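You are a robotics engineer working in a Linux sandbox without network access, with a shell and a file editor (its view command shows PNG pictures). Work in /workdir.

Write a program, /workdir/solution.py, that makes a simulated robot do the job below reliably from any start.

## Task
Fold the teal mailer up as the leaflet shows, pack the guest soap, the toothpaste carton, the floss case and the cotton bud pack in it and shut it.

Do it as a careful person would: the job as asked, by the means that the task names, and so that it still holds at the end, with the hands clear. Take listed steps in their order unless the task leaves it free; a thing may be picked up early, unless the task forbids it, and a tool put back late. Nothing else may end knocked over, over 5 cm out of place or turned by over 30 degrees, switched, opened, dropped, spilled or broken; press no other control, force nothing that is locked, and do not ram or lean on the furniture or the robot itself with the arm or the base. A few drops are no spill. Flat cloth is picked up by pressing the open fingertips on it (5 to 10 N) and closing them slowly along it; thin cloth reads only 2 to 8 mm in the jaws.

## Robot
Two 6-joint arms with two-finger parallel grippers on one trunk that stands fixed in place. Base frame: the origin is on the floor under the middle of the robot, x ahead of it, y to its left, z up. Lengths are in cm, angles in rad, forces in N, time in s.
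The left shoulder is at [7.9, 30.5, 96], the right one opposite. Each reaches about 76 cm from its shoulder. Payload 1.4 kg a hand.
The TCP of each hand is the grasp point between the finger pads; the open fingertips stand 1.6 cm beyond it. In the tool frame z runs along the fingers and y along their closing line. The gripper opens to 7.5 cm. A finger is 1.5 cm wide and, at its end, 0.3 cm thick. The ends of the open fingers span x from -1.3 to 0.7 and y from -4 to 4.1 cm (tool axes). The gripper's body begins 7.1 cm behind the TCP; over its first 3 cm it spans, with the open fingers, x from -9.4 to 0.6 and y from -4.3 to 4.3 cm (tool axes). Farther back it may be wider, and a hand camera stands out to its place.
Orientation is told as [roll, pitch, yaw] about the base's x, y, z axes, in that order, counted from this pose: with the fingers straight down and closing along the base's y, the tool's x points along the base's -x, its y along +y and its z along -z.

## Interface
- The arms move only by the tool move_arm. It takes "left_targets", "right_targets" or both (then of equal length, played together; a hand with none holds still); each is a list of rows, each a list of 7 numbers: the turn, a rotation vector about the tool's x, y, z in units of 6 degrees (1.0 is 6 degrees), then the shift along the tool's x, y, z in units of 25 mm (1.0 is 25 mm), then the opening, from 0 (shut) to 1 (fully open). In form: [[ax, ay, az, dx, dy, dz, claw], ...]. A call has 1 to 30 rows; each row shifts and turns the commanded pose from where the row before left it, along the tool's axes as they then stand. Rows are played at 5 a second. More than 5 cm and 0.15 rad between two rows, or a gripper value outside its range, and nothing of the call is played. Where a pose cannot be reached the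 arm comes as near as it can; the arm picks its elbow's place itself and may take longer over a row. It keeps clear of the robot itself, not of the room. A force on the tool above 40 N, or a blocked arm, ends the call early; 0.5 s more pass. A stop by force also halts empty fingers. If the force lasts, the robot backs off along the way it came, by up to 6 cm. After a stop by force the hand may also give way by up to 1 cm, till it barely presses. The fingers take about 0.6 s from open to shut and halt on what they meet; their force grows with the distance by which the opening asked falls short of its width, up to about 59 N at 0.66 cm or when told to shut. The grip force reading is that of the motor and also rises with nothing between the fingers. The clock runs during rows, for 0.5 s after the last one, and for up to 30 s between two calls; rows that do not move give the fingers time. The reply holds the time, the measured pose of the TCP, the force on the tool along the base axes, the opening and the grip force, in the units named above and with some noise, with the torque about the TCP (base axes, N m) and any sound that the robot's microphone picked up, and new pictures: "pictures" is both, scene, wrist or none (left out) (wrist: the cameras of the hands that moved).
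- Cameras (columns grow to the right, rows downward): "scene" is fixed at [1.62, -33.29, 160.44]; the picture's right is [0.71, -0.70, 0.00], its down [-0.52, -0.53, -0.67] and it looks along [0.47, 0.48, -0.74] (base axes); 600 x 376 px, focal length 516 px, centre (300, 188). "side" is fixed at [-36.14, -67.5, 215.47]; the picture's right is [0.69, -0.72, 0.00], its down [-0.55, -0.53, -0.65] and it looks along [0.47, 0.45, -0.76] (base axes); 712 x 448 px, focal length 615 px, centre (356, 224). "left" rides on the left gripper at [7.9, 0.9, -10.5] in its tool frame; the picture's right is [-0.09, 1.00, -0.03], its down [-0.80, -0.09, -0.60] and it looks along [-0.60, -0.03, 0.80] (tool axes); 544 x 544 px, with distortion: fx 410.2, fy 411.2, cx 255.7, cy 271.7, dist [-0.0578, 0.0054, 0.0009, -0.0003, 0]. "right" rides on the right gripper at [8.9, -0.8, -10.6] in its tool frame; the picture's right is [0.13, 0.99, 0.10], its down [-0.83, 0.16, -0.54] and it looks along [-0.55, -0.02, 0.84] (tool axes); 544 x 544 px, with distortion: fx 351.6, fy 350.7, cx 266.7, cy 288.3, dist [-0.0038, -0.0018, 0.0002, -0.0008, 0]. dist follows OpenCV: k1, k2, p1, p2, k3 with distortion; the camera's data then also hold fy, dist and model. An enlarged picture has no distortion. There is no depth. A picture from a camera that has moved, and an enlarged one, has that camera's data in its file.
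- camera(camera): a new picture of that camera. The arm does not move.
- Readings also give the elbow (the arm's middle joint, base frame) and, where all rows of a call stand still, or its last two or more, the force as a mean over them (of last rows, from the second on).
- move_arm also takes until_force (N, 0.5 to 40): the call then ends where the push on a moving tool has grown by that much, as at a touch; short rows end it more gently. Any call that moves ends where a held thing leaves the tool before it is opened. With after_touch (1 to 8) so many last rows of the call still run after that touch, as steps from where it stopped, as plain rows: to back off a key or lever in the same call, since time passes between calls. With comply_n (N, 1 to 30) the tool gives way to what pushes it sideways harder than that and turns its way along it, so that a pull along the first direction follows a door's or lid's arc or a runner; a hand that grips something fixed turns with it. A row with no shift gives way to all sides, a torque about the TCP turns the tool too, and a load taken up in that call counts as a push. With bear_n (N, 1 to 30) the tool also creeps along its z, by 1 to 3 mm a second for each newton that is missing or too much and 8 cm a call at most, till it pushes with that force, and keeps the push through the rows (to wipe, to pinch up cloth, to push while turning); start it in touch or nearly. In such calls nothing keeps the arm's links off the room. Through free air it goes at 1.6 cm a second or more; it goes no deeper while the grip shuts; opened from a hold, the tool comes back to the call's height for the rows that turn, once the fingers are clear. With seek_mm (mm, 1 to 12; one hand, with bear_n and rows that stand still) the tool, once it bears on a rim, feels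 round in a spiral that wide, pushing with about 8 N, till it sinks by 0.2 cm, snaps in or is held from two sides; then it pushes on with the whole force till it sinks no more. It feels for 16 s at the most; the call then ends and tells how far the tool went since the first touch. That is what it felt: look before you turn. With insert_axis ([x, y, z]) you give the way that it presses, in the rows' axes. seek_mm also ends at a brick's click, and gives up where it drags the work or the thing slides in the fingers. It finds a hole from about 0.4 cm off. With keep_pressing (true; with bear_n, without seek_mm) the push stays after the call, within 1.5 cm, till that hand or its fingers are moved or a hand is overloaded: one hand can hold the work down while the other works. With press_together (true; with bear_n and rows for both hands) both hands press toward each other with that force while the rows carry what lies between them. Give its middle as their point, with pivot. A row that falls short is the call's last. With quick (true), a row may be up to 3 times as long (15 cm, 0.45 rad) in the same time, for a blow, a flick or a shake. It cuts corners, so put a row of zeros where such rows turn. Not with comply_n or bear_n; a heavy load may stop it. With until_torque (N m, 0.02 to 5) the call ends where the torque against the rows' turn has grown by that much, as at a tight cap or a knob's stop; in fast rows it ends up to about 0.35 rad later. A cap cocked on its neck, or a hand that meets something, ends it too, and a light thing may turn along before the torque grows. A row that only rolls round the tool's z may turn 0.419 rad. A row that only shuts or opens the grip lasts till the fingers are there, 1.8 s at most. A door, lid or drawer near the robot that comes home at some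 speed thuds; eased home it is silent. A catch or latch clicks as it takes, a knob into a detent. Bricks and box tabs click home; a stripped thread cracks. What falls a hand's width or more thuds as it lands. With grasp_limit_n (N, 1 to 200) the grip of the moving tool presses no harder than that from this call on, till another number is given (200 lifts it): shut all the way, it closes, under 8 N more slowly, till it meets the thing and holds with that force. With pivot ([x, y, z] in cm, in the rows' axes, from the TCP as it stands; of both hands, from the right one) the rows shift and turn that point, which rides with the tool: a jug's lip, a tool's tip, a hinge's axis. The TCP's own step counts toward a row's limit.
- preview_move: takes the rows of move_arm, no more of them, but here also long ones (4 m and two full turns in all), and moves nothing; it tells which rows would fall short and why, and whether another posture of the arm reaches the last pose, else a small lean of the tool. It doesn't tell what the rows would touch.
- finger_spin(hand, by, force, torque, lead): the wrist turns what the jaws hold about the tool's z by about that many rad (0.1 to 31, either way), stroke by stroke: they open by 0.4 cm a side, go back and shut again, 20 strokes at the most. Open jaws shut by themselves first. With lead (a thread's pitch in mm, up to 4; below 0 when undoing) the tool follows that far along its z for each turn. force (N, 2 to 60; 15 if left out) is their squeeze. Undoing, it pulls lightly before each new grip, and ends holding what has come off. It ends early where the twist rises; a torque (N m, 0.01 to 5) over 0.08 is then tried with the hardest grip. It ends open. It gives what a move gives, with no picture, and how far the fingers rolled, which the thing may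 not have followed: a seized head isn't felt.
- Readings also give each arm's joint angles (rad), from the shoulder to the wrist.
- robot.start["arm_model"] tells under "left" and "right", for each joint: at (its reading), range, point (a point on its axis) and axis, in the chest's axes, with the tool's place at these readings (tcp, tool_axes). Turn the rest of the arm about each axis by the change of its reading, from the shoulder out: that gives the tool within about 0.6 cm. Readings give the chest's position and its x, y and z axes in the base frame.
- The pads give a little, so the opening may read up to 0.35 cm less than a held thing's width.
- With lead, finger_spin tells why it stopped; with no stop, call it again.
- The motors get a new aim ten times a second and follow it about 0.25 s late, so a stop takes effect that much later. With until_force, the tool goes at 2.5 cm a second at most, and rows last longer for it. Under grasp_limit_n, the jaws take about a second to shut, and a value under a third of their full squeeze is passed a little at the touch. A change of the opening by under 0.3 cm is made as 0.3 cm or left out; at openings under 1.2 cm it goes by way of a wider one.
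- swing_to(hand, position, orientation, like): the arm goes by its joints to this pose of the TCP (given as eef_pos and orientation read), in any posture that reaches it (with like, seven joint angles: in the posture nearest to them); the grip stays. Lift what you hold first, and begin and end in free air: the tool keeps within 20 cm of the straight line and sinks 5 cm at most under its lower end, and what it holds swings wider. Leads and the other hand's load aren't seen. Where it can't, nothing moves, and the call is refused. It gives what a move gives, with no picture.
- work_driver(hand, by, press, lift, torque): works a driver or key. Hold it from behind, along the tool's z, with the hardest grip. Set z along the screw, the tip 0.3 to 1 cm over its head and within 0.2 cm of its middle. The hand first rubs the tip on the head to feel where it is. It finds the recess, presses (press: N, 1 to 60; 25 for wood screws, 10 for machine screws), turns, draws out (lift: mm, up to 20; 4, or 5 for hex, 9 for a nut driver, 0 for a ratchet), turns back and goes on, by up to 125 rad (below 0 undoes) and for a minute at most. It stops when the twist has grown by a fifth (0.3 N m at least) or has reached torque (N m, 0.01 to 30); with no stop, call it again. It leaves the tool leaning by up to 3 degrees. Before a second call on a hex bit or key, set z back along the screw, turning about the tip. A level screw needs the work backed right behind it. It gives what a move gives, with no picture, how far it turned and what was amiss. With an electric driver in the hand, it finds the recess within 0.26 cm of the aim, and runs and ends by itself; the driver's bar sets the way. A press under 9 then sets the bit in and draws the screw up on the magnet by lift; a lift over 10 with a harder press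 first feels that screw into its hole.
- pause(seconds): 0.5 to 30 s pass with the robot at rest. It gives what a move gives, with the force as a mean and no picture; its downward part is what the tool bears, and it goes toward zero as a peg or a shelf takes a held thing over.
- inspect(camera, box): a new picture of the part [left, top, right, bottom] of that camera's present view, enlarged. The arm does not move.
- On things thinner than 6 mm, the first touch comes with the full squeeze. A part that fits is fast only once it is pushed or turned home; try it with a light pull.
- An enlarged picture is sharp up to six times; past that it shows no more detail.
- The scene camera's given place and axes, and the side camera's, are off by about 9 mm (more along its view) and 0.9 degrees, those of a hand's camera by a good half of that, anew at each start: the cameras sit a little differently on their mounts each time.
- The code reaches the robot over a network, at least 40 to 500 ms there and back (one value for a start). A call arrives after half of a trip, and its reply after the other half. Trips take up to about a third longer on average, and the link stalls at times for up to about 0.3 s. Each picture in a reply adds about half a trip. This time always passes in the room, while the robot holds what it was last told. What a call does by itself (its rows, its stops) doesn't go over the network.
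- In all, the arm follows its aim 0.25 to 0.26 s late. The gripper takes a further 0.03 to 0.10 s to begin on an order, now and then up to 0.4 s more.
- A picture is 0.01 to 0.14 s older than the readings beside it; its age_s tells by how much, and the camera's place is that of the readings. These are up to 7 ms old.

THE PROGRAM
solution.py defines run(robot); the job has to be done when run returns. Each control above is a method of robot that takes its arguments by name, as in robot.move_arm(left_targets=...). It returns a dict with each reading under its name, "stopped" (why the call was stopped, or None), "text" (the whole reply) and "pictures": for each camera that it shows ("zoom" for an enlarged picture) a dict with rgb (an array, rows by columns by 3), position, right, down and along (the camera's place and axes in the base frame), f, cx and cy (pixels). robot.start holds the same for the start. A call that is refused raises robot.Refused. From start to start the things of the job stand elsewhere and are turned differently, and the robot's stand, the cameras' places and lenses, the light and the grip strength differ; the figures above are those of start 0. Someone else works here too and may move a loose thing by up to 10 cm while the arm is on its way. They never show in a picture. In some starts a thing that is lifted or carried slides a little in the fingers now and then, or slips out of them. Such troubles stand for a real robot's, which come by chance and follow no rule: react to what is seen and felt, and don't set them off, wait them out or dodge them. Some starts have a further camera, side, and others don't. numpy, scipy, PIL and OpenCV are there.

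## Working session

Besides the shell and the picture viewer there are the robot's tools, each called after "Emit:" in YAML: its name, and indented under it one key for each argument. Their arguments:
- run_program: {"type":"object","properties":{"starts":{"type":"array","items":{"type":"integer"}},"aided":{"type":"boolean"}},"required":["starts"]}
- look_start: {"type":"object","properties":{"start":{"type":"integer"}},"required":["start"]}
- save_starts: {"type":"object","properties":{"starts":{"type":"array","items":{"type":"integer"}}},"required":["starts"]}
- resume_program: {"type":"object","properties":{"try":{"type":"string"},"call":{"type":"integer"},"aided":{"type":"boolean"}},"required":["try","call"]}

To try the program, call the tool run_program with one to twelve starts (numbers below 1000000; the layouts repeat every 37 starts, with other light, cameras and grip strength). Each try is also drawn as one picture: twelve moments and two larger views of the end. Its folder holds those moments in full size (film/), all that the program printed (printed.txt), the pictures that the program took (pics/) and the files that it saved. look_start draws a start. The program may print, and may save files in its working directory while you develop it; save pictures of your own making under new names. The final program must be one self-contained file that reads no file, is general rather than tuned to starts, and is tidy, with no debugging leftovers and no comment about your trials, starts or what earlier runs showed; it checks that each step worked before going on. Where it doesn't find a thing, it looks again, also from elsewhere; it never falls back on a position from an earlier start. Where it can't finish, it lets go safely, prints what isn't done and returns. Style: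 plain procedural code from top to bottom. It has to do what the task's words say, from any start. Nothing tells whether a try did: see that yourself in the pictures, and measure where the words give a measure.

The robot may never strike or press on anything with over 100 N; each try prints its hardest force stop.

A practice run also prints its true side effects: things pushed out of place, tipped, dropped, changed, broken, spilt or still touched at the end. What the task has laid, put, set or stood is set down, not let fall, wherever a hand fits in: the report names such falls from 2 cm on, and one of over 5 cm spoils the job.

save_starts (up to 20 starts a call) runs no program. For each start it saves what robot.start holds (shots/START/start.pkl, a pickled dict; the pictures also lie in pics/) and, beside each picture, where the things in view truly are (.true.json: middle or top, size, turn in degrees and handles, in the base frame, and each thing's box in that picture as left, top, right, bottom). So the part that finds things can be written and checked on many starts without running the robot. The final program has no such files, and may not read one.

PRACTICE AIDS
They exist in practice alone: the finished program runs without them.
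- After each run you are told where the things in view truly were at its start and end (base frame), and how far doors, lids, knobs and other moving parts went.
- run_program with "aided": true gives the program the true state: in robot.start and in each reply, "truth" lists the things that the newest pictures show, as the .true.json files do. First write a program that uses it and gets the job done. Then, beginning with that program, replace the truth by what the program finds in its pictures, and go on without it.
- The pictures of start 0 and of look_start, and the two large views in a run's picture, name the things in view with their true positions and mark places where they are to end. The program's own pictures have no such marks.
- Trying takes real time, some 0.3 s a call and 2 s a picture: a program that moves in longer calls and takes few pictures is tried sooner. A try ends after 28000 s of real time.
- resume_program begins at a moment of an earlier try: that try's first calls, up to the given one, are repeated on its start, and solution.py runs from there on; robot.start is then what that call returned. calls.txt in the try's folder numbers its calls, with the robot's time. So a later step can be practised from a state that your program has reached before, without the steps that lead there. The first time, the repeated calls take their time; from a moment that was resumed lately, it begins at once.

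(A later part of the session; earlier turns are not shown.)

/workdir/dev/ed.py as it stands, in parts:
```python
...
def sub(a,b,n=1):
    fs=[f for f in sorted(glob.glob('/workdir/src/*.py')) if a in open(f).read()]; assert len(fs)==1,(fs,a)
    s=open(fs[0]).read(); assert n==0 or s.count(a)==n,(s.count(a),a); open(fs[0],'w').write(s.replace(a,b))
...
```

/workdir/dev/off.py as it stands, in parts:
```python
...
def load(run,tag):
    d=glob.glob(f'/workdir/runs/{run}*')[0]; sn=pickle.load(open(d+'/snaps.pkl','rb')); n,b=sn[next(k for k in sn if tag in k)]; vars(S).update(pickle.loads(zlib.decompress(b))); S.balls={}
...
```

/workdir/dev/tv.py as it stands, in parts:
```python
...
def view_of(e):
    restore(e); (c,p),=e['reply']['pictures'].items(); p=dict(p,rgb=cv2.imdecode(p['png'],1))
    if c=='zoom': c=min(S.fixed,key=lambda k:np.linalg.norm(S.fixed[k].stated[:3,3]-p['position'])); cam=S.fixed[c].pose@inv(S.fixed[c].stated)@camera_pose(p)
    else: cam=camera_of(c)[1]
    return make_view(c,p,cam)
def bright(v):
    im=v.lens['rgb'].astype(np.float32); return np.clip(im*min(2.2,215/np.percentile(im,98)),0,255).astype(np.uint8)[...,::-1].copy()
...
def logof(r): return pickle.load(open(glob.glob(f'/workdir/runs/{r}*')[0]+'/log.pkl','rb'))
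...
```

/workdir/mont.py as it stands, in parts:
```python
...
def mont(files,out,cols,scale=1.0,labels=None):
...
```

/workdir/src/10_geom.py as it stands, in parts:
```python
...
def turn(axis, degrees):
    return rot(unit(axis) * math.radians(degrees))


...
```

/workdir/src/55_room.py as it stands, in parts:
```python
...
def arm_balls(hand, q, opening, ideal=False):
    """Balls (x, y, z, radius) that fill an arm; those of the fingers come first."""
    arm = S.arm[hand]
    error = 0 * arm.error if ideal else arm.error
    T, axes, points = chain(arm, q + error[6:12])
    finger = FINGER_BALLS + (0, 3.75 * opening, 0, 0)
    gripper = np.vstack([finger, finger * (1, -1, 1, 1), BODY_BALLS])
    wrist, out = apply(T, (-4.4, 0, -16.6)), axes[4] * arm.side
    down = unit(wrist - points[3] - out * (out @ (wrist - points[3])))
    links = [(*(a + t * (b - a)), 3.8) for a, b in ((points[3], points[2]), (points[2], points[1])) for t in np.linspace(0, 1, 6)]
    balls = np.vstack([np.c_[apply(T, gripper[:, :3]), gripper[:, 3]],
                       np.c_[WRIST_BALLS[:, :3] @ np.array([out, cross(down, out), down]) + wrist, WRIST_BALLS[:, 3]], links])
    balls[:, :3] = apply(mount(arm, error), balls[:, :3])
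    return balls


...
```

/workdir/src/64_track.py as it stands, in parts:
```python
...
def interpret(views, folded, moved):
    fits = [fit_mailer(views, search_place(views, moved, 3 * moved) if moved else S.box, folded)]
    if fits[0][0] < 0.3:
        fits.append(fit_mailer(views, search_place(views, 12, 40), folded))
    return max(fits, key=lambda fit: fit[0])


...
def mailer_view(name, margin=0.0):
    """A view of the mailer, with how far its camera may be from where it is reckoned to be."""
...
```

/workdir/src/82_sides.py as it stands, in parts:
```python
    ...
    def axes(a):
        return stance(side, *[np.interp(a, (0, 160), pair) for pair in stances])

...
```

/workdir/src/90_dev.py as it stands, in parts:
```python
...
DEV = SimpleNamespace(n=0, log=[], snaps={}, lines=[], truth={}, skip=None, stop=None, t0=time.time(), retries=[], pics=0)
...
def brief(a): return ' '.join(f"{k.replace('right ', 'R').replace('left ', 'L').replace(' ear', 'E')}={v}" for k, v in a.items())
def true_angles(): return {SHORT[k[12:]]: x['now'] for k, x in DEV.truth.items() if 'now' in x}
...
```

```bash
cd /workdir && cat src/30_move.py src/40_see.py src/50_model.py
```

```text
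# ---------------------------------------------------------------- motion

def call(name, **arguments):
    reply = getattr(S.robot, name)(**arguments)
    if "left_eef_pos" in reply:
        S.reply, S.balls = reply, {}
    S.clicks += str(reply.get("heard")).count("click")
    return reply


def aim_at(hand, q):
    """Note where a hand is now aimed, and give the step to there in the units of a row."""
    arm = S.arm[hand]
    step = offset(inv(arm.aim) @ chain(arm, q)[0])
    arm.aim, arm.aim_joints = chain(arm, q)[0], q
    return [*map(float, step[3:] / math.radians(6)), *map(float, step[:3] / 2.5)]


def play(tracks, **options):
    """Play lists of (motor angles, opening), one for each moving hand."""
    while any(tracks.values()):
        count, rows = min(30, max(len(track) for track in tracks.values())), {}
        whole = {hand: [(arm.aim_joints, arm.grip)] + tracks.get(hand, []) for hand, arm in S.arm.items()}
        for hand in tracks:
            part = (whole[hand] + whole[hand][-1:] * count)[1:count + 1]
            rows[hand + "_targets"] = [aim_at(hand, q) + [float(grip)] for q, grip in part]
            S.arm[hand].grip = part[-1][1]
        reply = call("move_arm", pictures="none", **rows, **options)
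        trouble = reply["stopped"] or next((str(reply[key]) for key in reply if "reach" in key), None)
        if not trouble:
            tracks = {hand: track[count:] for hand, track in tracks.items()}
            continue
        row = re.search(r"row (\d+)", trouble)
        done, S.adrift = int(row[1]) if row else count, set(HANDS)
        for hand, track in whole.items():
            aim_at(hand, motor_angles(hand) if reply["stopped"] else track[:done][-1][0])
        if S.held or "left the tool" not in trouble:
            raise Failed("a move was cut short: " + trouble)
        # A panel that slides out from between the fingers stops the call, too; the move goes on.
        rest = {hand: track[done + 1:] or track[-1:] for hand, track in whole.items()}
        tracks = {hand: [(q, track[0][1]) for q in joint_track(S.arm[hand], S.arm[hand].aim_joints, track[0][0], 1.0)] + track[1:]
                  for hand, track in rest.items()}


def steps_between(A, B, pace):
    d = offset(inv(A) @ B)
    return max(1, math.ceil(max(np.linalg.norm(d[:3]) / pace, np.linalg.norm(d[3:]) / min(0.11, 0.09 * pace)) - 1e-6))


def follow(paths, pace=2.5, grips=None, rest=0, **options):
    """Move the hands through lists of true tool poses at pace cm a row. grips holds an opening, or one for each pose."""
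    grips = grips or {}
    tracks = {hand: [] for hand in paths}
    last = {hand: (aimed(hand), S.arm[hand].aim_joints) for hand in paths}
    for k in range(max(len(path) for path in paths.values())):
        goals = {hand: path[min(k, len(path) - 1)] for hand, path in paths.items()}
        count = max(steps_between(last[hand][0], goal, pace) for hand, goal in goals.items())
        for hand, goal in goals.items():
            begin, q = last[hand]
            openings = np.atleast_1d(grips.get(hand, S.arm[hand].grip))
            for i in range(count):
                q, room = solve(S.arm[hand], blend(begin, goal, (i + 1) / count), q)
                if room < 0:
                    raise Failed(f"the {hand} hand cannot reach {np.round(goal[:3, 3], 1)}")
                tracks[hand].append((q, np.interp(k - 1 + (i + 1) / count, range(len(openings)), openings)))
            last[hand] = goal, q
    play({hand: track + track[-1:] * rest for hand, track in tracks.items()}, **options)


def go(hand, *path, grip=None, **options):
    follow({hand: path}, grips=None if grip is None else {hand: grip}, **options)


def settle(hand, target, close=0.2, rounds=2):
    """Shift a hand's aim until its fingertips are where a pose has them."""
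    for _ in range(rounds):
        miss = apply(target, TIP) - apply(where(hand), TIP)
        if np.linalg.norm(miss) > close:
            go(hand, shifted(aimed(hand), miss * min(0.9, 1.2 / np.linalg.norm(miss))), pace=0.6, rest=1)


def lead(hand, target, opening):
    """Bring the fingertips slowly to a pose under a load that is not known."""
    go(hand, aimed(hand), shifted(target, apply(aimed(hand), TIP) - apply(where(hand), TIP)), grip=(S.arm[hand].grip, opening), pace=0.5, rest=1)
    settle(hand, target)


def set_grip(hand, opening, **options):
    play({hand: [(S.arm[hand].aim_joints, opening)] * 2}, **options)


def joint_track(arm, begin, end, pace=3.0):
    """Motor angles on the straight way through joint space, in steps that a row can take."""
    count = 1
    while True:
        track = [begin + (end - begin) * i / count for i in range(count + 1)]
        poses = [chain(arm, q)[0] for q in track]
        need = max(steps_between(a, b, pace) for a, b in zip(poses, poses[1:]))
        if need == 1:
            return track[1:]
        count = count * need if count == 1 else count + max(1, count // 6)


def swing(goals, grips=None, rest=0):
    """Move the hands through joint space to motor angles."""
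    play({hand: [(q, (grips or {}).get(hand, S.arm[hand].grip))
                 for q in joint_track(S.arm[hand], S.arm[hand].aim_joints, goal) + [goal] * rest]
          for hand, goal in goals.items()})


def renew_aim(hand):
    """Tell the robot a hand's aim outright: rows are steps, and a move that was cut short leaves their sum in doubt."""
    arm = S.arm[hand]
    call("swing_to", hand=hand, position=arm.aim[:3, 3].tolist(), like=np.insert(arm.aim_joints, 2, 0).tolist(),
         orientation=Rotation.from_matrix(arm.aim[:3, :3] @ TOOL_DOWN).as_euler("xyz").tolist())
    S.adrift.discard(hand)


def posture(hand, target):
    """Motor angles for a true tool pose, found from a plain posture, and their room."""
    arm = S.arm[hand]
    bearing = math.atan2(target[1, 3] - arm.points[0][1], target[0, 3] - arm.points[0][0])
    roll = math.radians(wrap(math.degrees(math.atan2(-target[0, 1], target[1, 1]) - bearing)))
    return solve(arm, target, np.array([-arm.side * bearing, 0.6, 1.5, 0.8, 1.57, arm.side * roll]))


def placed(R, place, point=TIP):
    return pose(R, np.asarray(place, float) - R @ point)


def tool(tip, facing, lean=0.0, toward=0.0, point=TIP):
    """Tool pose with a point of it at tip. Upright, its camera would look toward the heading facing;
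    the fingers then lean by some degrees so that they point toward another heading."""
    return placed(turn(cross(heading(toward), UP), lean) @ turn(UP, facing) @ TOOL_DOWN, tip, point)


def from_shoulder(hand, place):
    """Level distance and bearing of a place from a hand's shoulder."""
    way = place - S.arm[hand].points[0]
    return math.hypot(way[0], way[1]), bearing_of(way)


# ---------------------------------------------------------------- cameras

def camera_pose(picture):
    return pose(orthonormal(np.array([picture["right"], picture["down"], picture["along"]]).T), picture["position"])


def project(lens, camera, X):
    c = (np.asarray(X, float) - camera[:3, 3]) @ camera[:3, :3]
    z = np.maximum(c[..., 2], 0.5)
    x, y = c[..., 0] / z, c[..., 1] / z
    if lens.get("dist") is not None:
        k1, k2, p1, p2, k3 = lens["dist"]
        r2 = np.minimum(x * x + y * y, 2.0)
        d = 1 + r2 * (k1 + r2 * (k2 + r2 * k3))
        x, y = x * d + 2 * p1 * x * y + p2 * (r2 + 2 * x * x), y * d + p1 * (r2 + 2 * y * y) + 2 * p2 * x * y
    return np.stack([lens["f"] * x + lens["cx"] - 0.5, lens.get("fy", lens["f"]) * y + lens["cy"] - 0.5], -1)


def hand_hulls(opening):
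    """Corner points of the convex pieces of a gripper, in its tool frame."""
    cuts = [(1.6, -0.7, 0.22), (-1.0, -3.1, 0.65), (-3.5, -5.5, 1.55), (-5.3, -9.4, 2.3), (-6.6, -9.4, 2.3)]
    hulls = [[(x, s * (opening / 2 + y), z) for z, back, thick in pair for x in (back, 0.6) for y in (0, thick)]
             for s in (1, -1) for pair in zip(cuts, cuts[1:])]
    hulls.append([(x, y, z) for x in (-9.4, 0.7) for y in (-4.4, 4.4) for z in (-6.2, -9.5)])
    return [np.array(hull, float) for hull in hulls]


def cover(lens, camera, hulls, grow):
    """Mask of what some convex pieces cover in a picture."""
    mask = np.zeros(lens["rgb"].shape[:2], np.uint8)
    for hull in hulls:
        if ((hull - camera[:3, 3]) @ camera[:3, 2]).max() > 1:
            cv2.fillConvexPoly(mask, cv2.convexHull(np.clip(project(lens, camera, hull), -9999, 9999).astype(np.int32)), 1)
    return cv2.dilate(mask, np.ones((2 * grow + 1, 2 * grow + 1), np.uint8)) > 0


def smooth(rgb, sigma):
    return cv2.GaussianBlur(rgb.astype(np.float32), (0, 0), sigma)


def teal_mask(rgb):
    r, g, b = cv2.split(smooth(rgb, 1.0))
    return (g - r > 0.17 * (g + r) + 2) & (b < 1.35 * g) & (b > 0.6 * g)


def sample(image, uv, outside=0.0):
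    return map_coordinates(image, [uv[..., 1], uv[..., 0]], order=1, cval=outside, prefilter=False)


def find_steps(image, uv, normals, reach):
    """Places near uv where the image falls most steeply along the normals, and by how much."""
    t = np.arange(-reach - 1, reach + 1.01, 0.5)
    values = sample(image, uv[:, None] + t[None, :, None] * normals[:, None], np.nan)
    fall, t = np.nan_to_num(values[:, :-4] - values[:, 4:]), t[2:-2]
    best = np.argmax(fall * (1 - 0.3 * (t / reach) ** 2), 1)
    i, k = np.clip(best, 1, len(t) - 2), np.arange(len(uv))
    a, b, c = fall[k, i - 1], fall[k, i], fall[k, i + 1]
    shift = t[i] + 0.25 * np.clip((a - c) / np.minimum(a - 2 * b + c, -1e-6), -2, 2)
    return uv + shift[:, None] * normals, np.where(best == i, b, 0)


def edge_normals(lens, camera, X, along, outward):
    uv = project(lens, camera, X)
    tangent = project(lens, camera, X + 0.05 * along) - uv
    normals = np.c_[tangent[:, 1], -tangent[:, 0]] / (np.linalg.norm(tangent, axis=1)[:, None] + 1e-9)
    return uv, normals * np.sign(np.sum(normals * (project(lens, camera, X + 0.05 * outward) - uv), 1))[:, None]


def hidden(mask, uv):
    return sample(mask.astype(np.float32), uv, 1.0) > 0.01


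# ---------------------------------------------------------------- the mailer
# Its frame lies in the middle of the floor panel: x to its right, y to its back, z up.

HALF = 0.15  # half the board's thickness


def mirrored(points):
    return points + [(-x, y) for x, y in points[::-1]]


def cut_panels():
    """For each panel: its parent, a point of its crease, the way it extends from there, and its outline when flat."""
    panels = {
        "floor": (None, (0, 0), (0, 1), mirrored([(10.33, -5.9), (10.33, 5.9)])),
        "front": ("floor", (0, -5.9), (0, -1), mirrored([(0.55, -11.05), (0.95, -11.45), (1.1, -12.0), (10.12, -12.0), (10.12, -5.9)])),
        "back": ("floor", (0, 5.9), (0, 1), mirrored([(10.12, 5.9), (10.12, 12.0)])),
        "lid": ("back", (0, 12.0), (0, 1), mirrored([(9.34, 12.0), (9.34, 23.53)])),
        "flap": ("lid", (0, 23.45), (0, 1), mirrored([(8.82, 23.45), (8.82, 26.8), (8.65, 27.64), (8.18, 28.36), (7.46, 28.83), (6.62, 29.0)]))}
    ear = [(9.98, 6.23), (15.17, 6.23), (15.59, 6.64), (15.59, 10.24), (13.1, 11.62), (9.98, 11.85)]
    wing = [(9.2, 12.28), (9.95, 12.38), (11.0, 12.86), (12.0, 13.68), (12.85, 14.65), (13.7, 15.85), (14.49, 17.17), (14.49, 21.0), (9.2, 22.9)]
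    for side, s in (("right ", 1), ("left ", -1)):
        for name, parent, crease, outline in (
                ("front ear", "front", 9.98, [(x, -y) for x, y in ear]), ("back ear", "back", 9.98, ear),
                ("outer", "floor", 10.33, [(10.33, -6.04), (16.58, -6.04), (16.58, 6.04), (10.33, 6.04)]),
                ("rim", side + "outer", 16.42, [(16.42, -5.66), (17.1, -5.64), (17.1, 5.64), (16.42, 5.66)]),
                ("inner", side + "rim", 17.1, [(17.1, -5.64), (23.16, -5.34), (23.16, 5.34), (17.1, 5.64)]),
                ("wing", "lid", 9.2, wing)):
            panels[side + name] = (parent, (s * crease, 0), (s, 0), [(s * x, y) for x, y in outline])
    return {name: SimpleNamespace(parent=parent, crease=np.array([*crease, 0.0]), way=np.array([*way, 0.0]), outline=np.array(outline, float))
            for name, (parent, crease, way, outline) in panels.items()}


PANELS = cut_panels()


def panel_poses(box, angles):
    """For each panel, the pose that takes its flat coordinates to the base frame."""
    poses = {}
    for name, panel in PANELS.items():
        R = turn(cross(panel.way, UP), angles.get(name, 0.0))
        poses[name] = poses[panel.parent] @ pose(R, panel.crease - R @ panel.crease) if panel.parent else box
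    return poses


def border(outline, gap=0.5):
    """Points along an outline, with the outward direction at each."""
    sign = np.sign(np.sum(outline[:, 0] * np.roll(outline[:, 1], -1) - outline[:, 1] * np.roll(outline[:, 0], -1)))
    points, normals = [], []
    for a, b in zip(outline, np.roll(outline, -1, 0)):
        count = max(1, int(np.linalg.norm(b - a) / gap))
        points += [(*(a + (i + 0.5) / count * (b - a)), 0.0) for i in range(count)]
        normals += [sign * unit([b[1] - a[1], a[0] - b[0], 0])] * count
    return np.array(points), np.array(normals)


def within(outline, point):
    return cv2.pointPolygonTest(outline.astype(np.float32), (float(point[0]), float(point[1])), False) >= 0


def is_tab(point):
    return abs(point[0]) > 23 and abs(abs(point[1]) - 3.1) < 1.4


def blank_border():
    points, normals = map(np.concatenate, zip(*[border(panel.outline) for panel in PANELS.values()]))
    free = np.array([not any(within(panel.outline, p) for panel in PANELS.values()) for p in points + 0.6 * normals])
    tab = np.array([is_tab(p) for p in points])
    return points[free & ~tab] + HALF * UP, normals[free & ~tab]


BLANK, BLANK_OUT = blank_border()
```

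```bash
cd /workdir && cat > /tmp/a.py <<'E'
exec(open('/workdir/dev/tv.py').read().split("if __name")[0])
ims=[];lab=[]
for r in ('087_start78','087_start44'):
  L=logof(r)
  es=[e for e in L if 'state' in e and e['name']=='inspect' and any(w in e['by'] for w in ('fold_ear','roll_side','fold_wing','crease_lid'))]
  for e in es[::max(1,len(es)//6)][:6]:
    v=view_of(e); im=bright(v); c,_=cv2.findContours((v.blocked>0).astype(np.uint8),cv2.RETR_LIST,cv2.CHAIN_APPROX_NONE); cv2.drawContours(im,c,-1,(0,0,255),1); ims.append(im); lab.append(f"{r} {e['n']} {v.name}")
mont(ims,'/workdir/m.png',3,0.75,lab)
E
python /tmp/a.py
```

```text
(no output)
```

View /workdir/m.png

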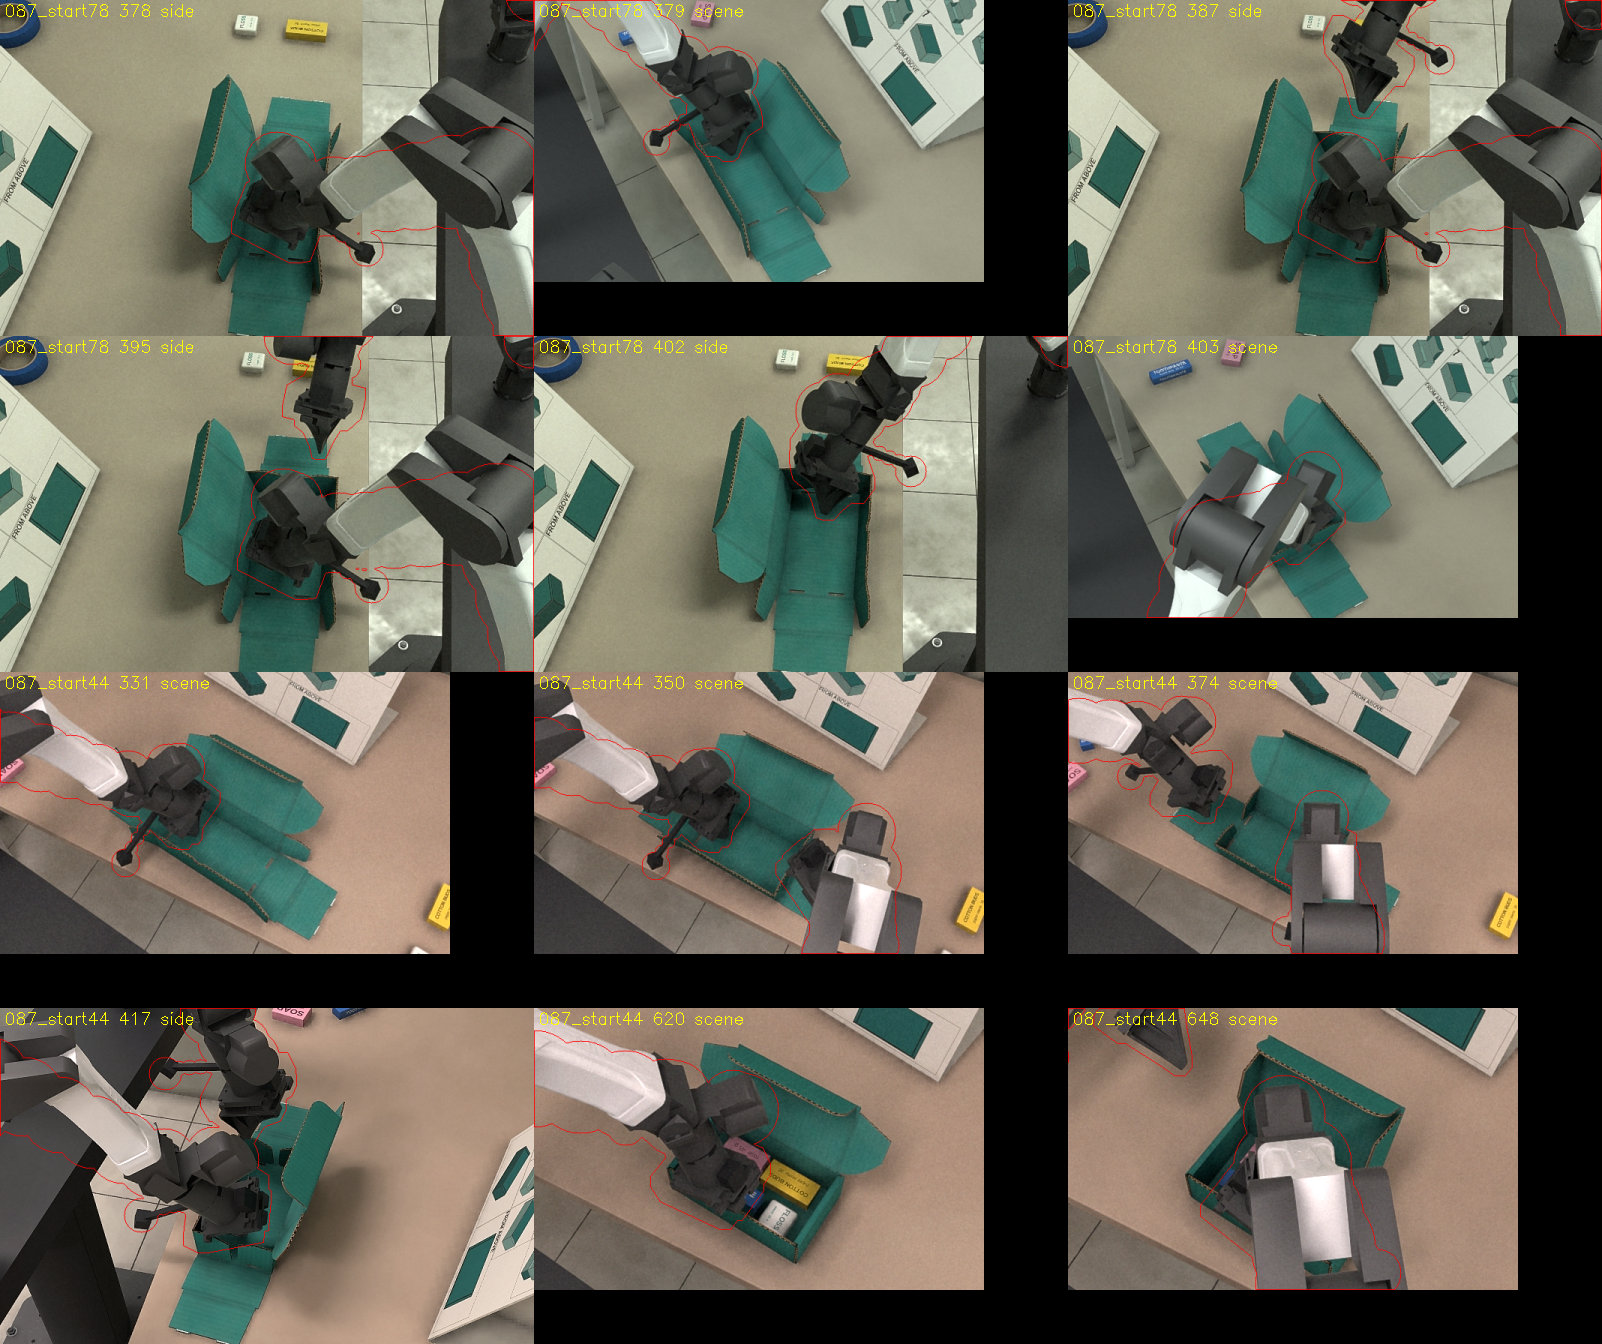

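```bash
cd /workdir && cp -r src old/src_087 && cat dev/ed.py && python - <<'E'
exec(open('/workdir/dev/ed.py').read())
sub("""    links = [(*(a + t * (b - a)), 3.8) for a, b in ((points[3], points[2]), (points[2], points[1])) for t in np.linspace(0, 1, 6)]
""","""    bend = points[2] + turn(axes[2], -30) @ (0.36 * (points[3] - points[2]))  # of the forearm
    links = [(*(a + t * (b - a)), radius) for a, b, radius in ((points[3], bend, 3.8), (bend, points[2], 4.3), (points[2], points[1], 3.8))
             for t in np.linspace(0, 1, 6)]
""")
E
python /tmp/a.py
```

```text
import glob
def sub(a,b,n=1):
    fs=[f for f in sorted(glob.glob('/workdir/src/*.py')) if a in open(f).read()]; assert len(fs)==1,(fs,a)
    s=open(fs[0]).read(); assert n==0 or s.count(a)==n,(s.count(a),a); open(fs[0],'w').write(s.replace(a,b))
def redef(name,text):
    import re
    for f in sorted(glob.glob('/workdir/src/[0-8]*.py')):
        s=open(f).read(); m=re.search(r'^def '+name+r'\(.*?(?=\n\n\n|\Z)',s,re.S|re.M)
        if m: open(f,'w').write(s[:m.start()]+text.strip('\n')+s[m.end():] if text.strip() else s[:m.start()]+s[m.end()+3:]); return
    raise KeyError(name)
```

View /workdir/m.png

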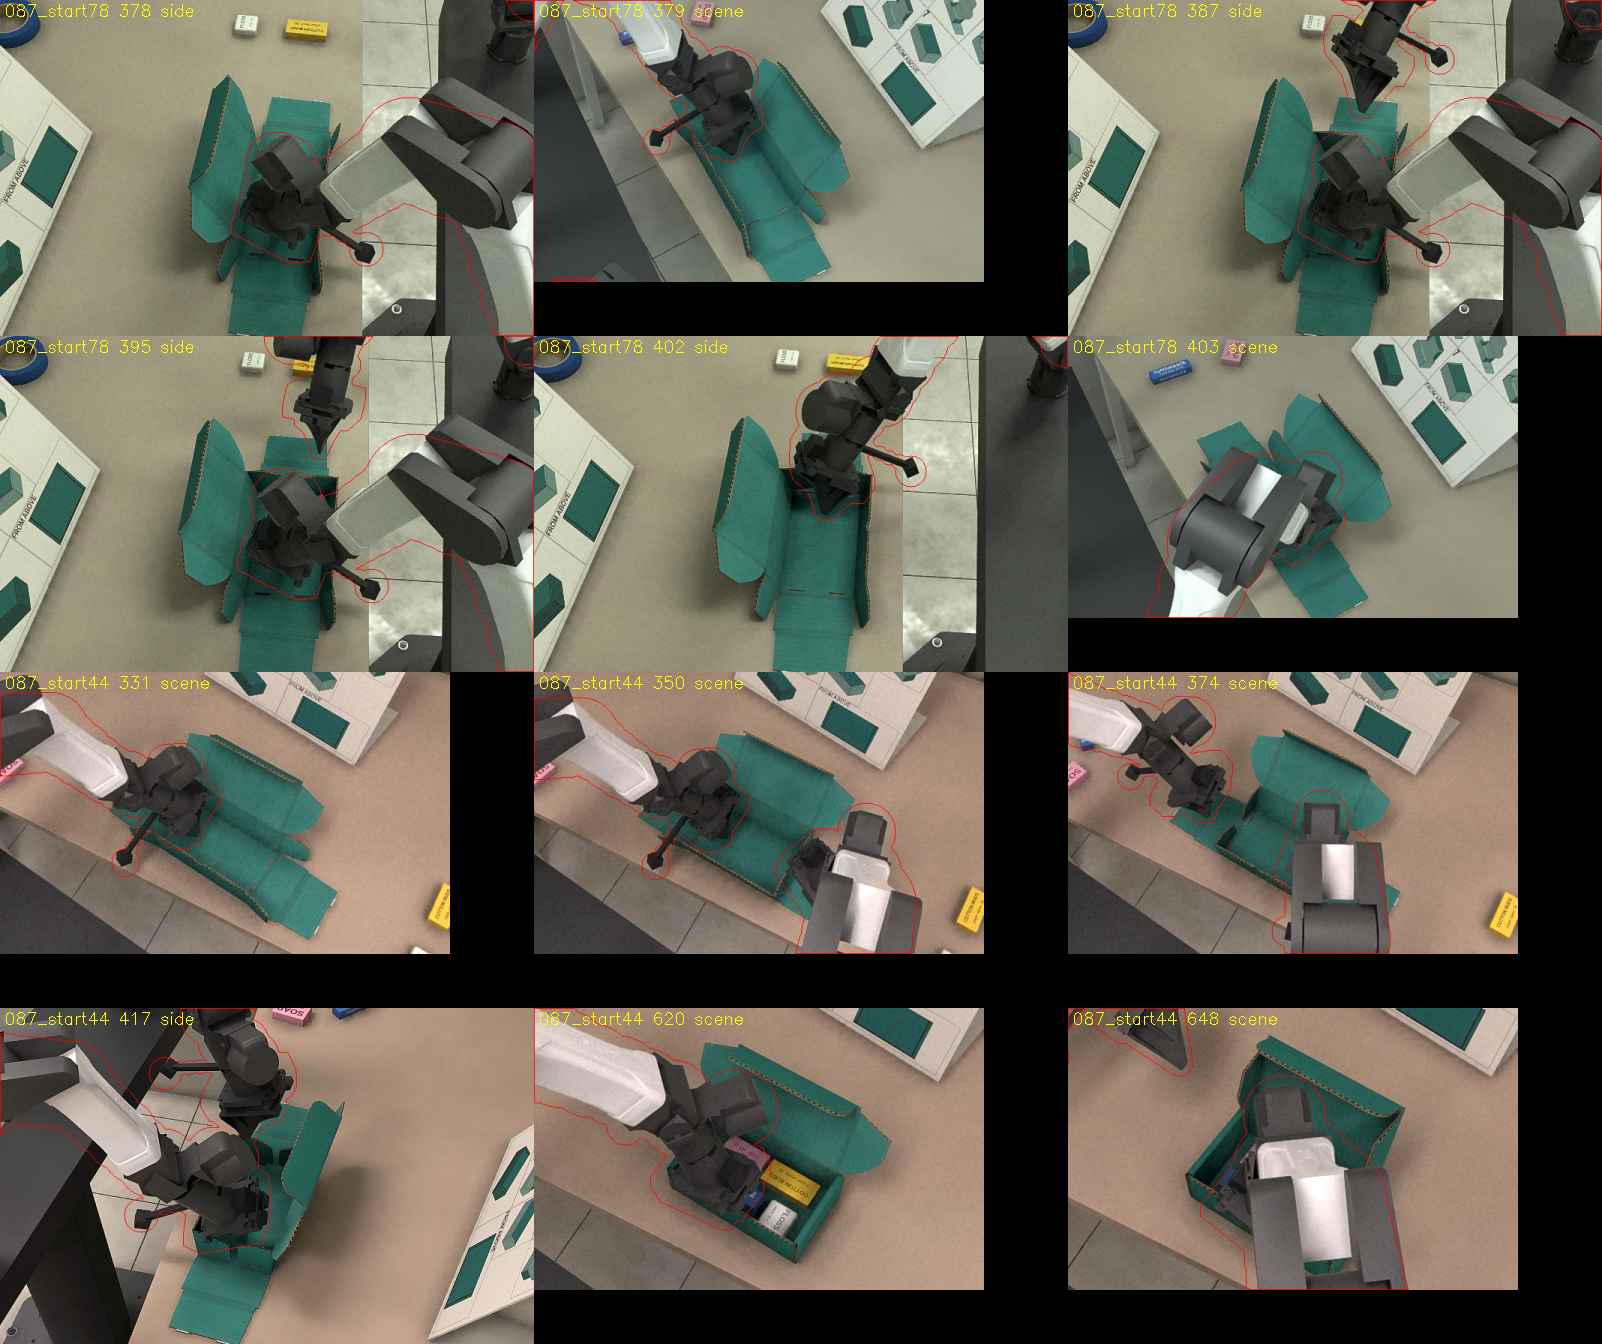

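```bash
cd /workdir && python - <<'E'
exec(open('/workdir/dev/ed.py').read())
sub("turn(axes[2], -30) @ (0.36 *","turn(axes[2], -32) @ (0.38 *")
sub("(bend, points[2], 4.3)","(bend, points[2], 5.0)")
E
cat > dev/tv2.py <<'E'
"""tv2.py GLOB: replay all looks with right 'before' angles; print bad ones"""
exec(open('/workdir/dev/tv.py').read().split("if __name")[0])
from multiprocessing import Pool
def one(d):
    global take_view
    L=pickle.load(open(d+'/log.pkl','rb')); out=[]; prev={}; n=0
    for e in L:
        if 'look' not in e: continue
        k=e['look']; views=[]
        for x in L:
            if k['first']<=x['n']<=e['n'] and 'state' in x:
                v=view_of(x); take_view=lambda *a: v; views.append(mailer_view(v.name))
        DEV.truth=k['truth']; true=true_angles()
        q,box,ang=interpret(views,{a:prev.get(a,0) for a in k['folded'] or {}},k['options'].get('moved',0)); prev=k['angles']; n+=1
        bad={a:f'{ang[a]:.0f}({k["angles"][a]:.0f})/{v:.0f}' for a,v in true.items() if max(abs(v-ang[a]),abs(v-k['angles'][a]))>7 and 'inner' not in a and 'rim' not in a}
        if bad or q<0.33: out.append(f"{d.split('/')[-1]} {e['n']} {e['by'].split('>')[1]} {''.join(v.name[:2] for v in views)} q{q:.2f} {brief(bad)}")
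    return out
with Pool(6) as p:
    for o in p.map(one,sorted(glob.glob('/workdir/runs/'+sys.argv[1]))): print('\n'.join(o))
E
nproc; time OMP_NUM_THREADS=1 python dev/tv2.py '087*'
```

```text
2
087_start44 146 raise_front_edge scsi q0.61 front=-0(-0)/8
087_start44 174 crease_flap sisc q0.64 flap=0(0)/8
087_start44 195 crease_flap scsiri q0.62 flap=10(10)/76
087_start44 216 swing_lid_up sisc q0.60 back=-0(-0)/10
087_start44 227 swing_lid_up scsiri q0.59 back=9(9)/45
087_start44 237 swing_lid_up risisc q0.53 back=44(44)/84 RbackE=-0(-0)/-14 lid=2(2)/-20
087_start44 269 fold_front sisc q0.56 front=6(6)/87 RfrontE=-0(-0)/-12 LfrontE=-0(-0)/-12
087_start44 332 fold_ear scsi q0.57 back=80(80)/72 RbackE=-15(-15)/92
087_start44 341 fold_ear scrisi q0.59 RfrontE=-11(-11)/93 front=86(86)/75
087_start44 358 fold_ear sisc q0.57 back=71(71)/64 LbackE=-15(-15)/93
087_start44 367 fold_ear siscle q0.58 LfrontE=-11(-11)/92
087_start44 397 lift_side siscle q0.60 back=64(63)/85
087_start44 417 roll_side sclesi q0.56 Louter=-1(-1)/90
087_start44 436 roll_side sclesi q0.50 LfrontE=100(100)/90 LbackE=103(103)/90
087_start44 468 lift_side scrisi q0.54 Router=-0(-0)/90
087_start44 486 roll_side risi q0.46 RfrontE=82(82)/90
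087_start44 620 fold_wing sisc q0.53 Rwing=-0(-0)/95 lid=-22(-22)/-35
087_start44 640 fold_wing sisc q0.57 Lwing=-1(-1)/94 lid=-22(-22)/-35
087_start44 658 crease_lid scsi q0.56 lid=-23(-23)/48
087_start45 163 raise_front_edge siscle q0.62 front=4(4)/15
087_start45 189 crease_flap sisc q0.63 flap=1(1)/9
087_start45 210 crease_flap scsiri q0.62 flap=10(10)/79
087_start45 233 swing_lid_up sisc q0.62 back=-1(-1)/10
087_start45 244 swing_lid_up siscri q0.59 back=9(9)/45
087_start45 254 swing_lid_up riscsi q0.50 back=44(44)/84 RbackE=0(0)/-14 lid=2(2)/-21
087_start45 295 fold_front scsi q0.59 front=12(12)/87 RfrontE=-0(-0)/-12 LfrontE=-0(-0)/-12
087_start45 359 fold_ear sisc q0.56 back=82(82)/74 RbackE=-14(-14)/92
087_start45 367 fold_ear risc q0.61 RfrontE=-12(-12)/94 front=86(86)/71
087_start45 376 fold_ear riscsi q0.58 RfrontE=96(96)/88
087_start45 384 fold_ear scsi q0.57 LbackE=-14(-14)/92
087_start45 392 fold_ear scle q0.58 LfrontE=-12(-12)/93
087_start45 417 lift_side scsile q0.59 back=72(72)/85
087_start45 427 roll_side scsile q0.57 front=76(76)/87
087_start45 447 roll_side siscle q0.56 Louter=-1(-1)/90
087_start45 466 roll_side lesc q0.49 LbackE=97(97)/90
087_start45 498 lift_side risisc q0.51 Router=-1(-1)/90
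087_start45 528 roll_side risisc q0.40 RfrontE=81(81)/90
087_start45 640 fold_wing sisc q0.57 Rwing=-0(-0)/94 lid=-21(-21)/-33
087_start45 660 fold_wing sisc q0.56 Lwing=-1(-1)/94 lid=-22(-22)/-35
087_start45 678 crease_lid scsi q0.55 lid=-22(-22)/46
087_start45 721 tuck_flap risisc q0.51 lid=83(83)/91
087_start47 178 raise_front_edge sisc q0.64 front=-1(-1)/7
087_start47 227 crease_flap siscri q0.62 flap=7(7)/76
087_start47 248 swing_lid_up scsi q0.63 back=-0(-0)/10
087_start47 259 swing_lid_up siscri q0.59 back=8(8)/45
087_start47 269 swing_lid_up risisc q0.49 back=45(45)/84 RbackE=-0(-0)/-14 lid=2(2)/-20
087_start47 302 fold_front sisc q0.61 front=5(5)/88 RfrontE=1(1)/-14 LfrontE=-0(-0)/-14
087_start47 348 turn_box sisc q0.57 LfrontE=-3(-3)/-14
087_start47 365 fold_ear sisc q0.57 back=81(81)/71 RbackE=-14(-14)/93
087_start47 373 fold_ear siri q0.60 RfrontE=-13(-13)/92
087_start47 381 fold_ear siri q0.57 RfrontE=95(95)/88
087_start47 389 fold_ear sisc q0.57 LbackE=-14(-14)/93
087_start47 396 fold_ear le q0.54 LfrontE=-14(-14)/90
087_start47 423 lift_side sclesi q0.57 back=69(69)/85
087_start47 443 roll_side lescsi q0.56 Louter=-1(-1)/90
087_start47 461 roll_side lesi q0.49 LfrontE=82(82)/90 LbackE=82(82)/90
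087_start47 493 lift_side sirisc q0.59 Router=-1(-1)/90
087_start47 512 roll_side sirisc q0.48 RfrontE=81(81)/90
087_start47 654 fold_wing scsi q0.57 Rwing=-0(-0)/94 lid=-20(-20)/-33
087_start47 674 fold_wing sisc q0.59 Lwing=0(0)/94 lid=-21(-21)/-33
087_start47 692 crease_lid scsi q0.54 lid=-21(-21)/47
087_start49 151 raise_front_edge scsi q0.63 front=-0(-0)/7
087_start49 179 crease_flap sisc q0.62 flap=0(0)/8
087_start49 200 crease_flap scsiri q0.58 flap=8(8)/76
087_start49 221 swing_lid_up sisc q0.62 back=-0(-0)/10
087_start49 232 swing_lid_up scsiri q0.62 back=10(10)/45
087_start49 242 swing_lid_up riscsi q0.53 back=45(45)/84 RbackE=-0(-0)/-14 lid=2(2)/-20 LbackE=-0(-0)/-28
087_start49 275 fold_front scsi q0.57 front=5(5)/87 RfrontE=-0(-0)/-12 LfrontE=-1(-1)/-12
087_start49 339 fold_ear sisc q0.54 back=81(81)/69 RbackE=-14(-14)/94
087_start49 347 fold_ear risc q0.57 front=87(87)/78 RfrontE=-13(-13)/94
087_start49 363 fold_ear scsi q0.59 LbackE=-14(-14)/94
087_start49 372 fold_ear sclesi q0.60 LfrontE=-12(-12)/93
087_start49 400 lift_side siscle q0.59 back=66(66)/85
087_start49 420 roll_side lescsi q0.55 Louter=-1(-1)/90
087_start49 439 roll_side silesc q0.50 LfrontE=82(82)/90
087_start49 473 lift_side scrisi q0.52 Router=-1(-1)/90
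087_start49 492 roll_side riscsi q0.47 RfrontE=82(82)/90
087_start49 601 fold_wing sisc q0.52 Rwing=0(0)/95 lid=-20(-20)/-34
087_start49 621 fold_wing sisc q0.54 Lwing=-0(-0)/93 lid=-20(-20)/-31
087_start49 639 crease_lid sisc q0.53 lid=-20(-20)/48
087_start49 679 tuck_flap ri q0.46 lid=83(83)/91
087_start49 692 press_lid riscsi q0.55 Rwing=76(76)/95
087_start55 141 raise_front_edge scsi q0.58 front=-0(-0)/8
087_start55 168 crease_flap scsi q0.60 flap=1(1)/12
087_start55 190 crease_flap siscri q0.62 flap=13(13)/73
087_start55 208 swing_lid_up scsi q0.58 back=-0(-0)/11
087_start55 219 swing_lid_up scsiri q0.54 back=10(10)/45
087_start55 229 swing_lid_up riscsi q0.52 back=44(44)/85 RbackE=0(0)/-14 lid=2(2)/-20
087_start55 261 fold_front sisc q0.57 front=5(4)/88 RfrontE=-0(-0)/-15 LfrontE=-1(-1)/-15
087_start55 324 fold_ear sisc q0.58 back=80(80)/70 RbackE=-14(-14)/93
087_start55 333 fold_ear sirisc q0.59 front=87(87)/78 RfrontE=-14(-14)/94
087_start55 350 fold_ear sisc q0.58 LbackE=-14(-14)/94
087_start55 359 fold_ear lesisc q0.56 LfrontE=-15(-15)/92
087_start55 387 lift_side siscle q0.55 back=64(64)/85
087_start55 407 roll_side lescsi q0.60 Louter=-1(-1)/90
087_start55 459 lift_side sirisc q0.56 Router=-1(-1)/90
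087_start55 478 roll_side sirisc q0.42 RfrontE=81(81)/90
087_start55 583 fold_wing sisc q0.49 Rwing=-1(-1)/95 lid=-21(-21)/-33
087_start55 603 fold_wing scsi q0.49 Lwing=-0(-0)/95 lid=-21(-21)/-35
087_start55 621 crease_lid sisc q0.48 lid=-21(-21)/46
087_start55 631 crease_lid scrisi q0.46 Lwing=86(86)/95
087_start55 662 tuck_flap ri q0.39 Lwing=86(86)/95
087_start74 165 raise_front_edge sisc q0.60 front=-1(-1)/8
087_start74 195 crease_flap sisc q0.60 flap=0(0)/10
087_start74 215 crease_flap siscri q0.60 flap=11(11)/78
087_start74 235 swing_lid_up sisc q0.58 back=-0(-0)/10
087_start74 246 swing_lid_up sirisc q0.56 back=9(9)/45
087_start74 256 swing_lid_up risisc q0.50 back=45(45)/84 RbackE=-1(-1)/-14 lid=2(2)/-20
087_start74 289 fold_front sisc q0.54 front=6(6)/87 RfrontE=0(0)/-13 LfrontE=-0(-0)/-13
087_start74 353 fold_ear sisc q0.59 back=82(82)/74 RbackE=-13(-13)/92
087_start74 362 fold_ear siscri q0.56 RbackE=92(72)/103
087_start74 372 fold_ear siscri q0.58 front=86(86)/75 RfrontE=-15(-15)/94
087_start74 388 fold_ear scsi q0.61 LbackE=-15(-16)/94
087_start74 397 fold_ear scsile q0.61 LfrontE=-13(-13)/93
087_start74 425 lift_side siscle q0.59 back=67(67)/85
087_start74 435 roll_side siscle q0.54 front=80(80)/88
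087_start74 445 roll_side sclesi q0.54 Louter=-1(-1)/90
087_start74 469 roll_side sclesi q0.44 LbackE=101(101)/90
087_start74 501 lift_side siscri q0.48 Router=-1(-1)/90 RbackE=101(101)/90
087_start74 524 roll_side risi q0.44 RbackE=101(103)/90
087_start74 632 fold_wing sisc q0.54 Rwing=-1(-1)/95 lid=-21(-21)/-34
087_start74 652 fold_wing sisc q0.49 Lwing=0(-0)/94 lid=-22(-22)/-33
087_start74 670 crease_lid scsi q0.55 lid=-22(-22)/47
087_start75 149 raise_front_edge sc q0.57 front=-0(-0)/7
087_start75 175 crease_flap sc q0.59 flap=0(0)/11
087_start75 193 crease_flap scri q0.61 flap=11(11)/75
087_start75 213 swing_lid_up sc q0.58 back=-0(-0)/10
087_start75 223 swing_lid_up scri q0.56 back=10(10)/44
087_start75 232 swing_lid_up risc q0.51 back=44(44)/83 RbackE=0(0)/-10 lid=2(2)/-18
087_start75 263 fold_front sc q0.56 front=5(5)/86 RfrontE=0(0)/-10 LfrontE=-0(-0)/-10
087_start75 321 fold_ear sc q0.55 back=81(81)/72 RbackE=-11(-11)/90
087_start75 329 fold_ear scri q0.60 front=86(86)/73 RfrontE=-11(-11)/93
087_start75 344 fold_ear sc q0.54 LbackE=-11(-11)/92
087_start75 369 fold_ear sc q0.56 LfrontE=-13(-13)/93
087_start75 396 lift_side scle q0.56 back=72(72)/84
087_start75 405 roll_side scle q0.55 front=79(79)/87
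087_start75 414 roll_side scle q0.55 Louter=-1(-1)/90
087_start75 473 lift_side scri q0.50 Router=-1(-1)/90
087_start75 491 roll_side risc q0.40 RbackE=81(89)/90
087_start75 587 fold_wing sc q0.52 Rwing=-1(-1)/95 lid=-19(-19)/-31
087_start75 641 fold_wing sc q0.50 Lwing=-1(-1)/93 lid=-20(-20)/-29
087_start75 657 crease_lid sc q0.57 lid=-21(-21)/47
087_start78 181 raise_front_edge scsi q0.63 front=0(0)/9
087_start78 209 crease_flap sisc q0.61 flap=0(0)/11
087_start78 232 crease_flap scsile q0.60 flap=11(11)/75
087_start78 253 swing_lid_up sisc q0.63 back=-0(-0)/10
087_start78 264 swing_lid_up scsile q0.60 back=10(10)/45
087_start78 274 swing_lid_up lesisc q0.51 back=45(45)/85 LbackE=-0(-0)/-17 lid=1(1)/-20 RbackE=-0(-0)/-17
087_start78 314 fold_front scsi q0.58 front=7(7)/88 LfrontE=-0(-0)/-14 RfrontE=-1(-1)/-14
087_start78 379 fold_ear sisc q0.56 back=81(81)/73 RbackE=-17(-17)/92
087_start78 387 fold_ear risi q0.57 front=88(88)/75 RfrontE=-14(-14)/93
087_start78 403 fold_ear sisc q0.58 LbackE=-17(-18)/93
087_start78 411 fold_ear scle q0.58 front=75(76)/82 LfrontE=-14(-12)/91
087_start78 419 fold_ear scle q0.58 LfrontE=95(10)/96
087_start78 427 fold_ear scle q0.58 LfrontE=100(10)/99
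087_start78 435 fold_ear scle q0.59 LfrontE=103(10)/101
087_start78 443 fold_ear scle q0.59 LfrontE=104(10)/101
087_start79 147 raise_front_edge scsi q0.56 front=-1(-1)/13
087_start79 177 crease_flap scsi q0.53 flap=0(0)/8
087_start79 198 crease_flap siscri q0.52 flap=8(8)/74
087_start79 217 swing_lid_up scsi q0.53 back=-1(-1)/10
087_start79 228 swing_lid_up siscri q0.52 back=9(10)/45
087_start79 238 swing_lid_up riscsi q0.45 back=45(45)/83 RbackE=-0(-0)/-11 lid=1(1)/-18
087_start79 269 fold_front scsi q0.48 front=11(11)/89 RfrontE=1(1)/-20 LfrontE=-1(-1)/-20
087_start79 337 fold_ear scsi q0.54 back=82(82)/72 RbackE=-12(-12)/91
087_start79 345 fold_ear risi q0.59 front=88(88)/75 RfrontE=-18(-18)/94
087_start79 361 fold_ear scsi q0.55 LbackE=-12(-12)/92
087_start79 369 fold_ear lesc q0.59 LfrontE=-20(-20)/92
087_start79 397 lift_side scsile q0.58 back=69(69)/84
087_start79 407 roll_side scsile q0.57 front=81(81)/90
087_start79 427 roll_side scsile q0.58 Louter=-1(-1)/90
087_start79 452 roll_side sclesi q0.49 LfrontE=81(81)/90
087_start79 485 lift_side sirisc q0.55 Router=-1(-1)/90
087_start79 614 fold_wing scsi q0.57 lid=-19(-19)/-35
087_start79 634 fold_wing scsi q0.56 Rwing=-1(-1)/94 lid=-20(-20)/-30
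087_start79 654 fold_wing scsi q0.52 Lwing=-0(-0)/94 lid=-20(-20)/-31
087_start79 672 crease_lid scsi q0.54 lid=-21(-21)/48
087_start83 173 raise_front_edge scsi q0.62 front=0(0)/9
087_start83 200 crease_flap scsi q0.62 flap=0(0)/9
087_start83 221 crease_flap siscle q0.61 flap=10(10)/74
087_start83 240 swing_lid_up scsi q0.62 back=-0(-0)/10
087_start83 251 swing_lid_up sclesi q0.59 back=10(10)/44
087_start83 260 swing_lid_up lesc q0.45 back=45(45)/85 LbackE=0(0)/-17 lid=1(1)/-20 RbackE=-1(-1)/-33
087_start83 298 fold_front scsi q0.59 front=7(7)/90 LfrontE=1(1)/-22 RfrontE=-0(-0)/-22
087_start83 366 fold_ear scsi q0.59 RbackE=-18(-18)/91
087_start83 374 fold_ear risc q0.59 front=90(90)/72 RfrontE=-22(-22)/94
087_start83 383 fold_ear riscsi q0.48 RfrontE=72(94)/94
087_start83 391 fold_ear scsi q0.58 LbackE=-17(-17)/92
087_start83 400 fold_ear lesisc q0.61 front=73(73)/80 LfrontE=-21(-21)/92
087_start83 430 lift_side siscle q0.58 back=70(70)/86
087_start83 440 roll_side scsile q0.58 front=81(81)/90
087_start83 450 roll_side siscle q0.58 Louter=-0(-0)/90
087_start83 474 roll_side lesisc q0.48 LfrontE=82(82)/90
087_start83 506 lift_side scrisi q0.58 Router=-1(-1)/90
087_start83 525 roll_side riscsi q0.53 RfrontE=82(82)/90
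087_start83 634 fold_wing scsi q0.56 Rwing=0(0)/93 lid=-21(-21)/-33
087_start83 654 fold_wing scsi q0.59 Lwing=0(0)/95 lid=-22(-22)/-38
087_start83 672 crease_lid scsi q0.56 lid=-23(-23)/47
087_start85 164 raise_front_edge sisc q0.64 front=-1(-1)/6
087_start85 194 crease_flap sisc q0.64 flap=0(0)/12
087_start85 215 crease_flap siscri q0.63 flap=12(12)/74
087_start85 234 swing_lid_up scsi q0.61 back=-1(-1)/10
087_start85 245 swing_lid_up siscri q0.61 back=10(10)/45
087_start85 255 swing_lid_up riscsi q0.56 back=45(45)/86 RbackE=-0(-0)/-19 lid=2(2)/-21 LbackE=-0(-0)/-36
087_start85 296 fold_front sisc q0.62 front=5(5)/93 RfrontE=-0(-0)/-32 LfrontE=-0(-0)/-32
087_start85 368 fold_ear scsi q0.60 back=83(83)/74 RbackE=-19(-19)/94
087_start85 377 fold_ear risisc q0.56 RfrontE=-32(-32)/93
087_start85 394 fold_ear scsi q0.58 LbackE=-19(-19)/94
087_start85 402 fold_ear lesc q0.58 LfrontE=-32(-32)/94
087_start85 431 lift_side sclesi q0.58 back=69(69)/87
087_start85 451 roll_side silesc q0.57 Louter=-1(-1)/76
087_start85 504 roll_side scsi q0.54 LbackE=75(75)/94
087_start85 523 roll_side scsi q0.53 LbackE=20(20)/94
087_start90 160 raise_front_edge sisc q0.62 front=-1(-1)/8
087_start90 189 crease_flap sisc q0.62 flap=0(0)/8
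087_start90 209 crease_flap sirisc q0.61 flap=8(8)/77
087_start90 232 swing_lid_up scsi q0.62 back=-0(-0)/10
087_start90 243 swing_lid_up siscri q0.62 back=10(10)/44
087_start90 253 swing_lid_up risisc q0.51 back=44(44)/85 RbackE=0(0)/-15 lid=1(1)/-17 LbackE=-0(-0)/-30
087_start90 294 fold_front sisc q0.59 front=6(6)/86 RfrontE=-0(-0)/-11 LfrontE=-0(-0)/-11
087_start90 319 fold_front siscle q0.62 back=85(85)/76
087_start90 357 fold_ear scsi q0.55 back=78(78)/68 RbackE=-13(-13)/93
087_start90 365 fold_ear risi q0.60 RfrontE=-11(-11)/91
087_start90 381 fold_ear sisc q0.59 LbackE=-12(-12)/94
087_start90 390 fold_ear lesisc q0.61 LfrontE=-11(-11)/91
087_start90 418 lift_side scsile q0.61 back=65(65)/86
087_start90 438 roll_side silesc q0.57 Louter=-1(-1)/90
087_start90 456 roll_side lesi q0.47 Louter=97(97)/90 LbackE=97(97)/90
087_start90 488 lift_side risisc q0.59 Router=-1(-1)/90
087_start90 507 roll_side risc q0.46 Router=90(97)/90 RfrontE=83(82)/90 RbackE=91(100)/90
087_start90 613 fold_wing scsi q0.58 Rwing=0(0)/94 lid=-21(-21)/-34
087_start90 633 fold_wing scsi q0.58 Lwing=-0(-0)/94 lid=-22(-22)/-35
087_start90 651 crease_lid scsi q0.57 lid=-22(-22)/46
087_start90 692 tuck_flap ri q0.49 lid=83(83)/91
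087_start90 705 press_lid risisc q0.56 Rwing=74(74)/94
real	2m19.540s
user	4m33.448s
sys	0m1.342s
```

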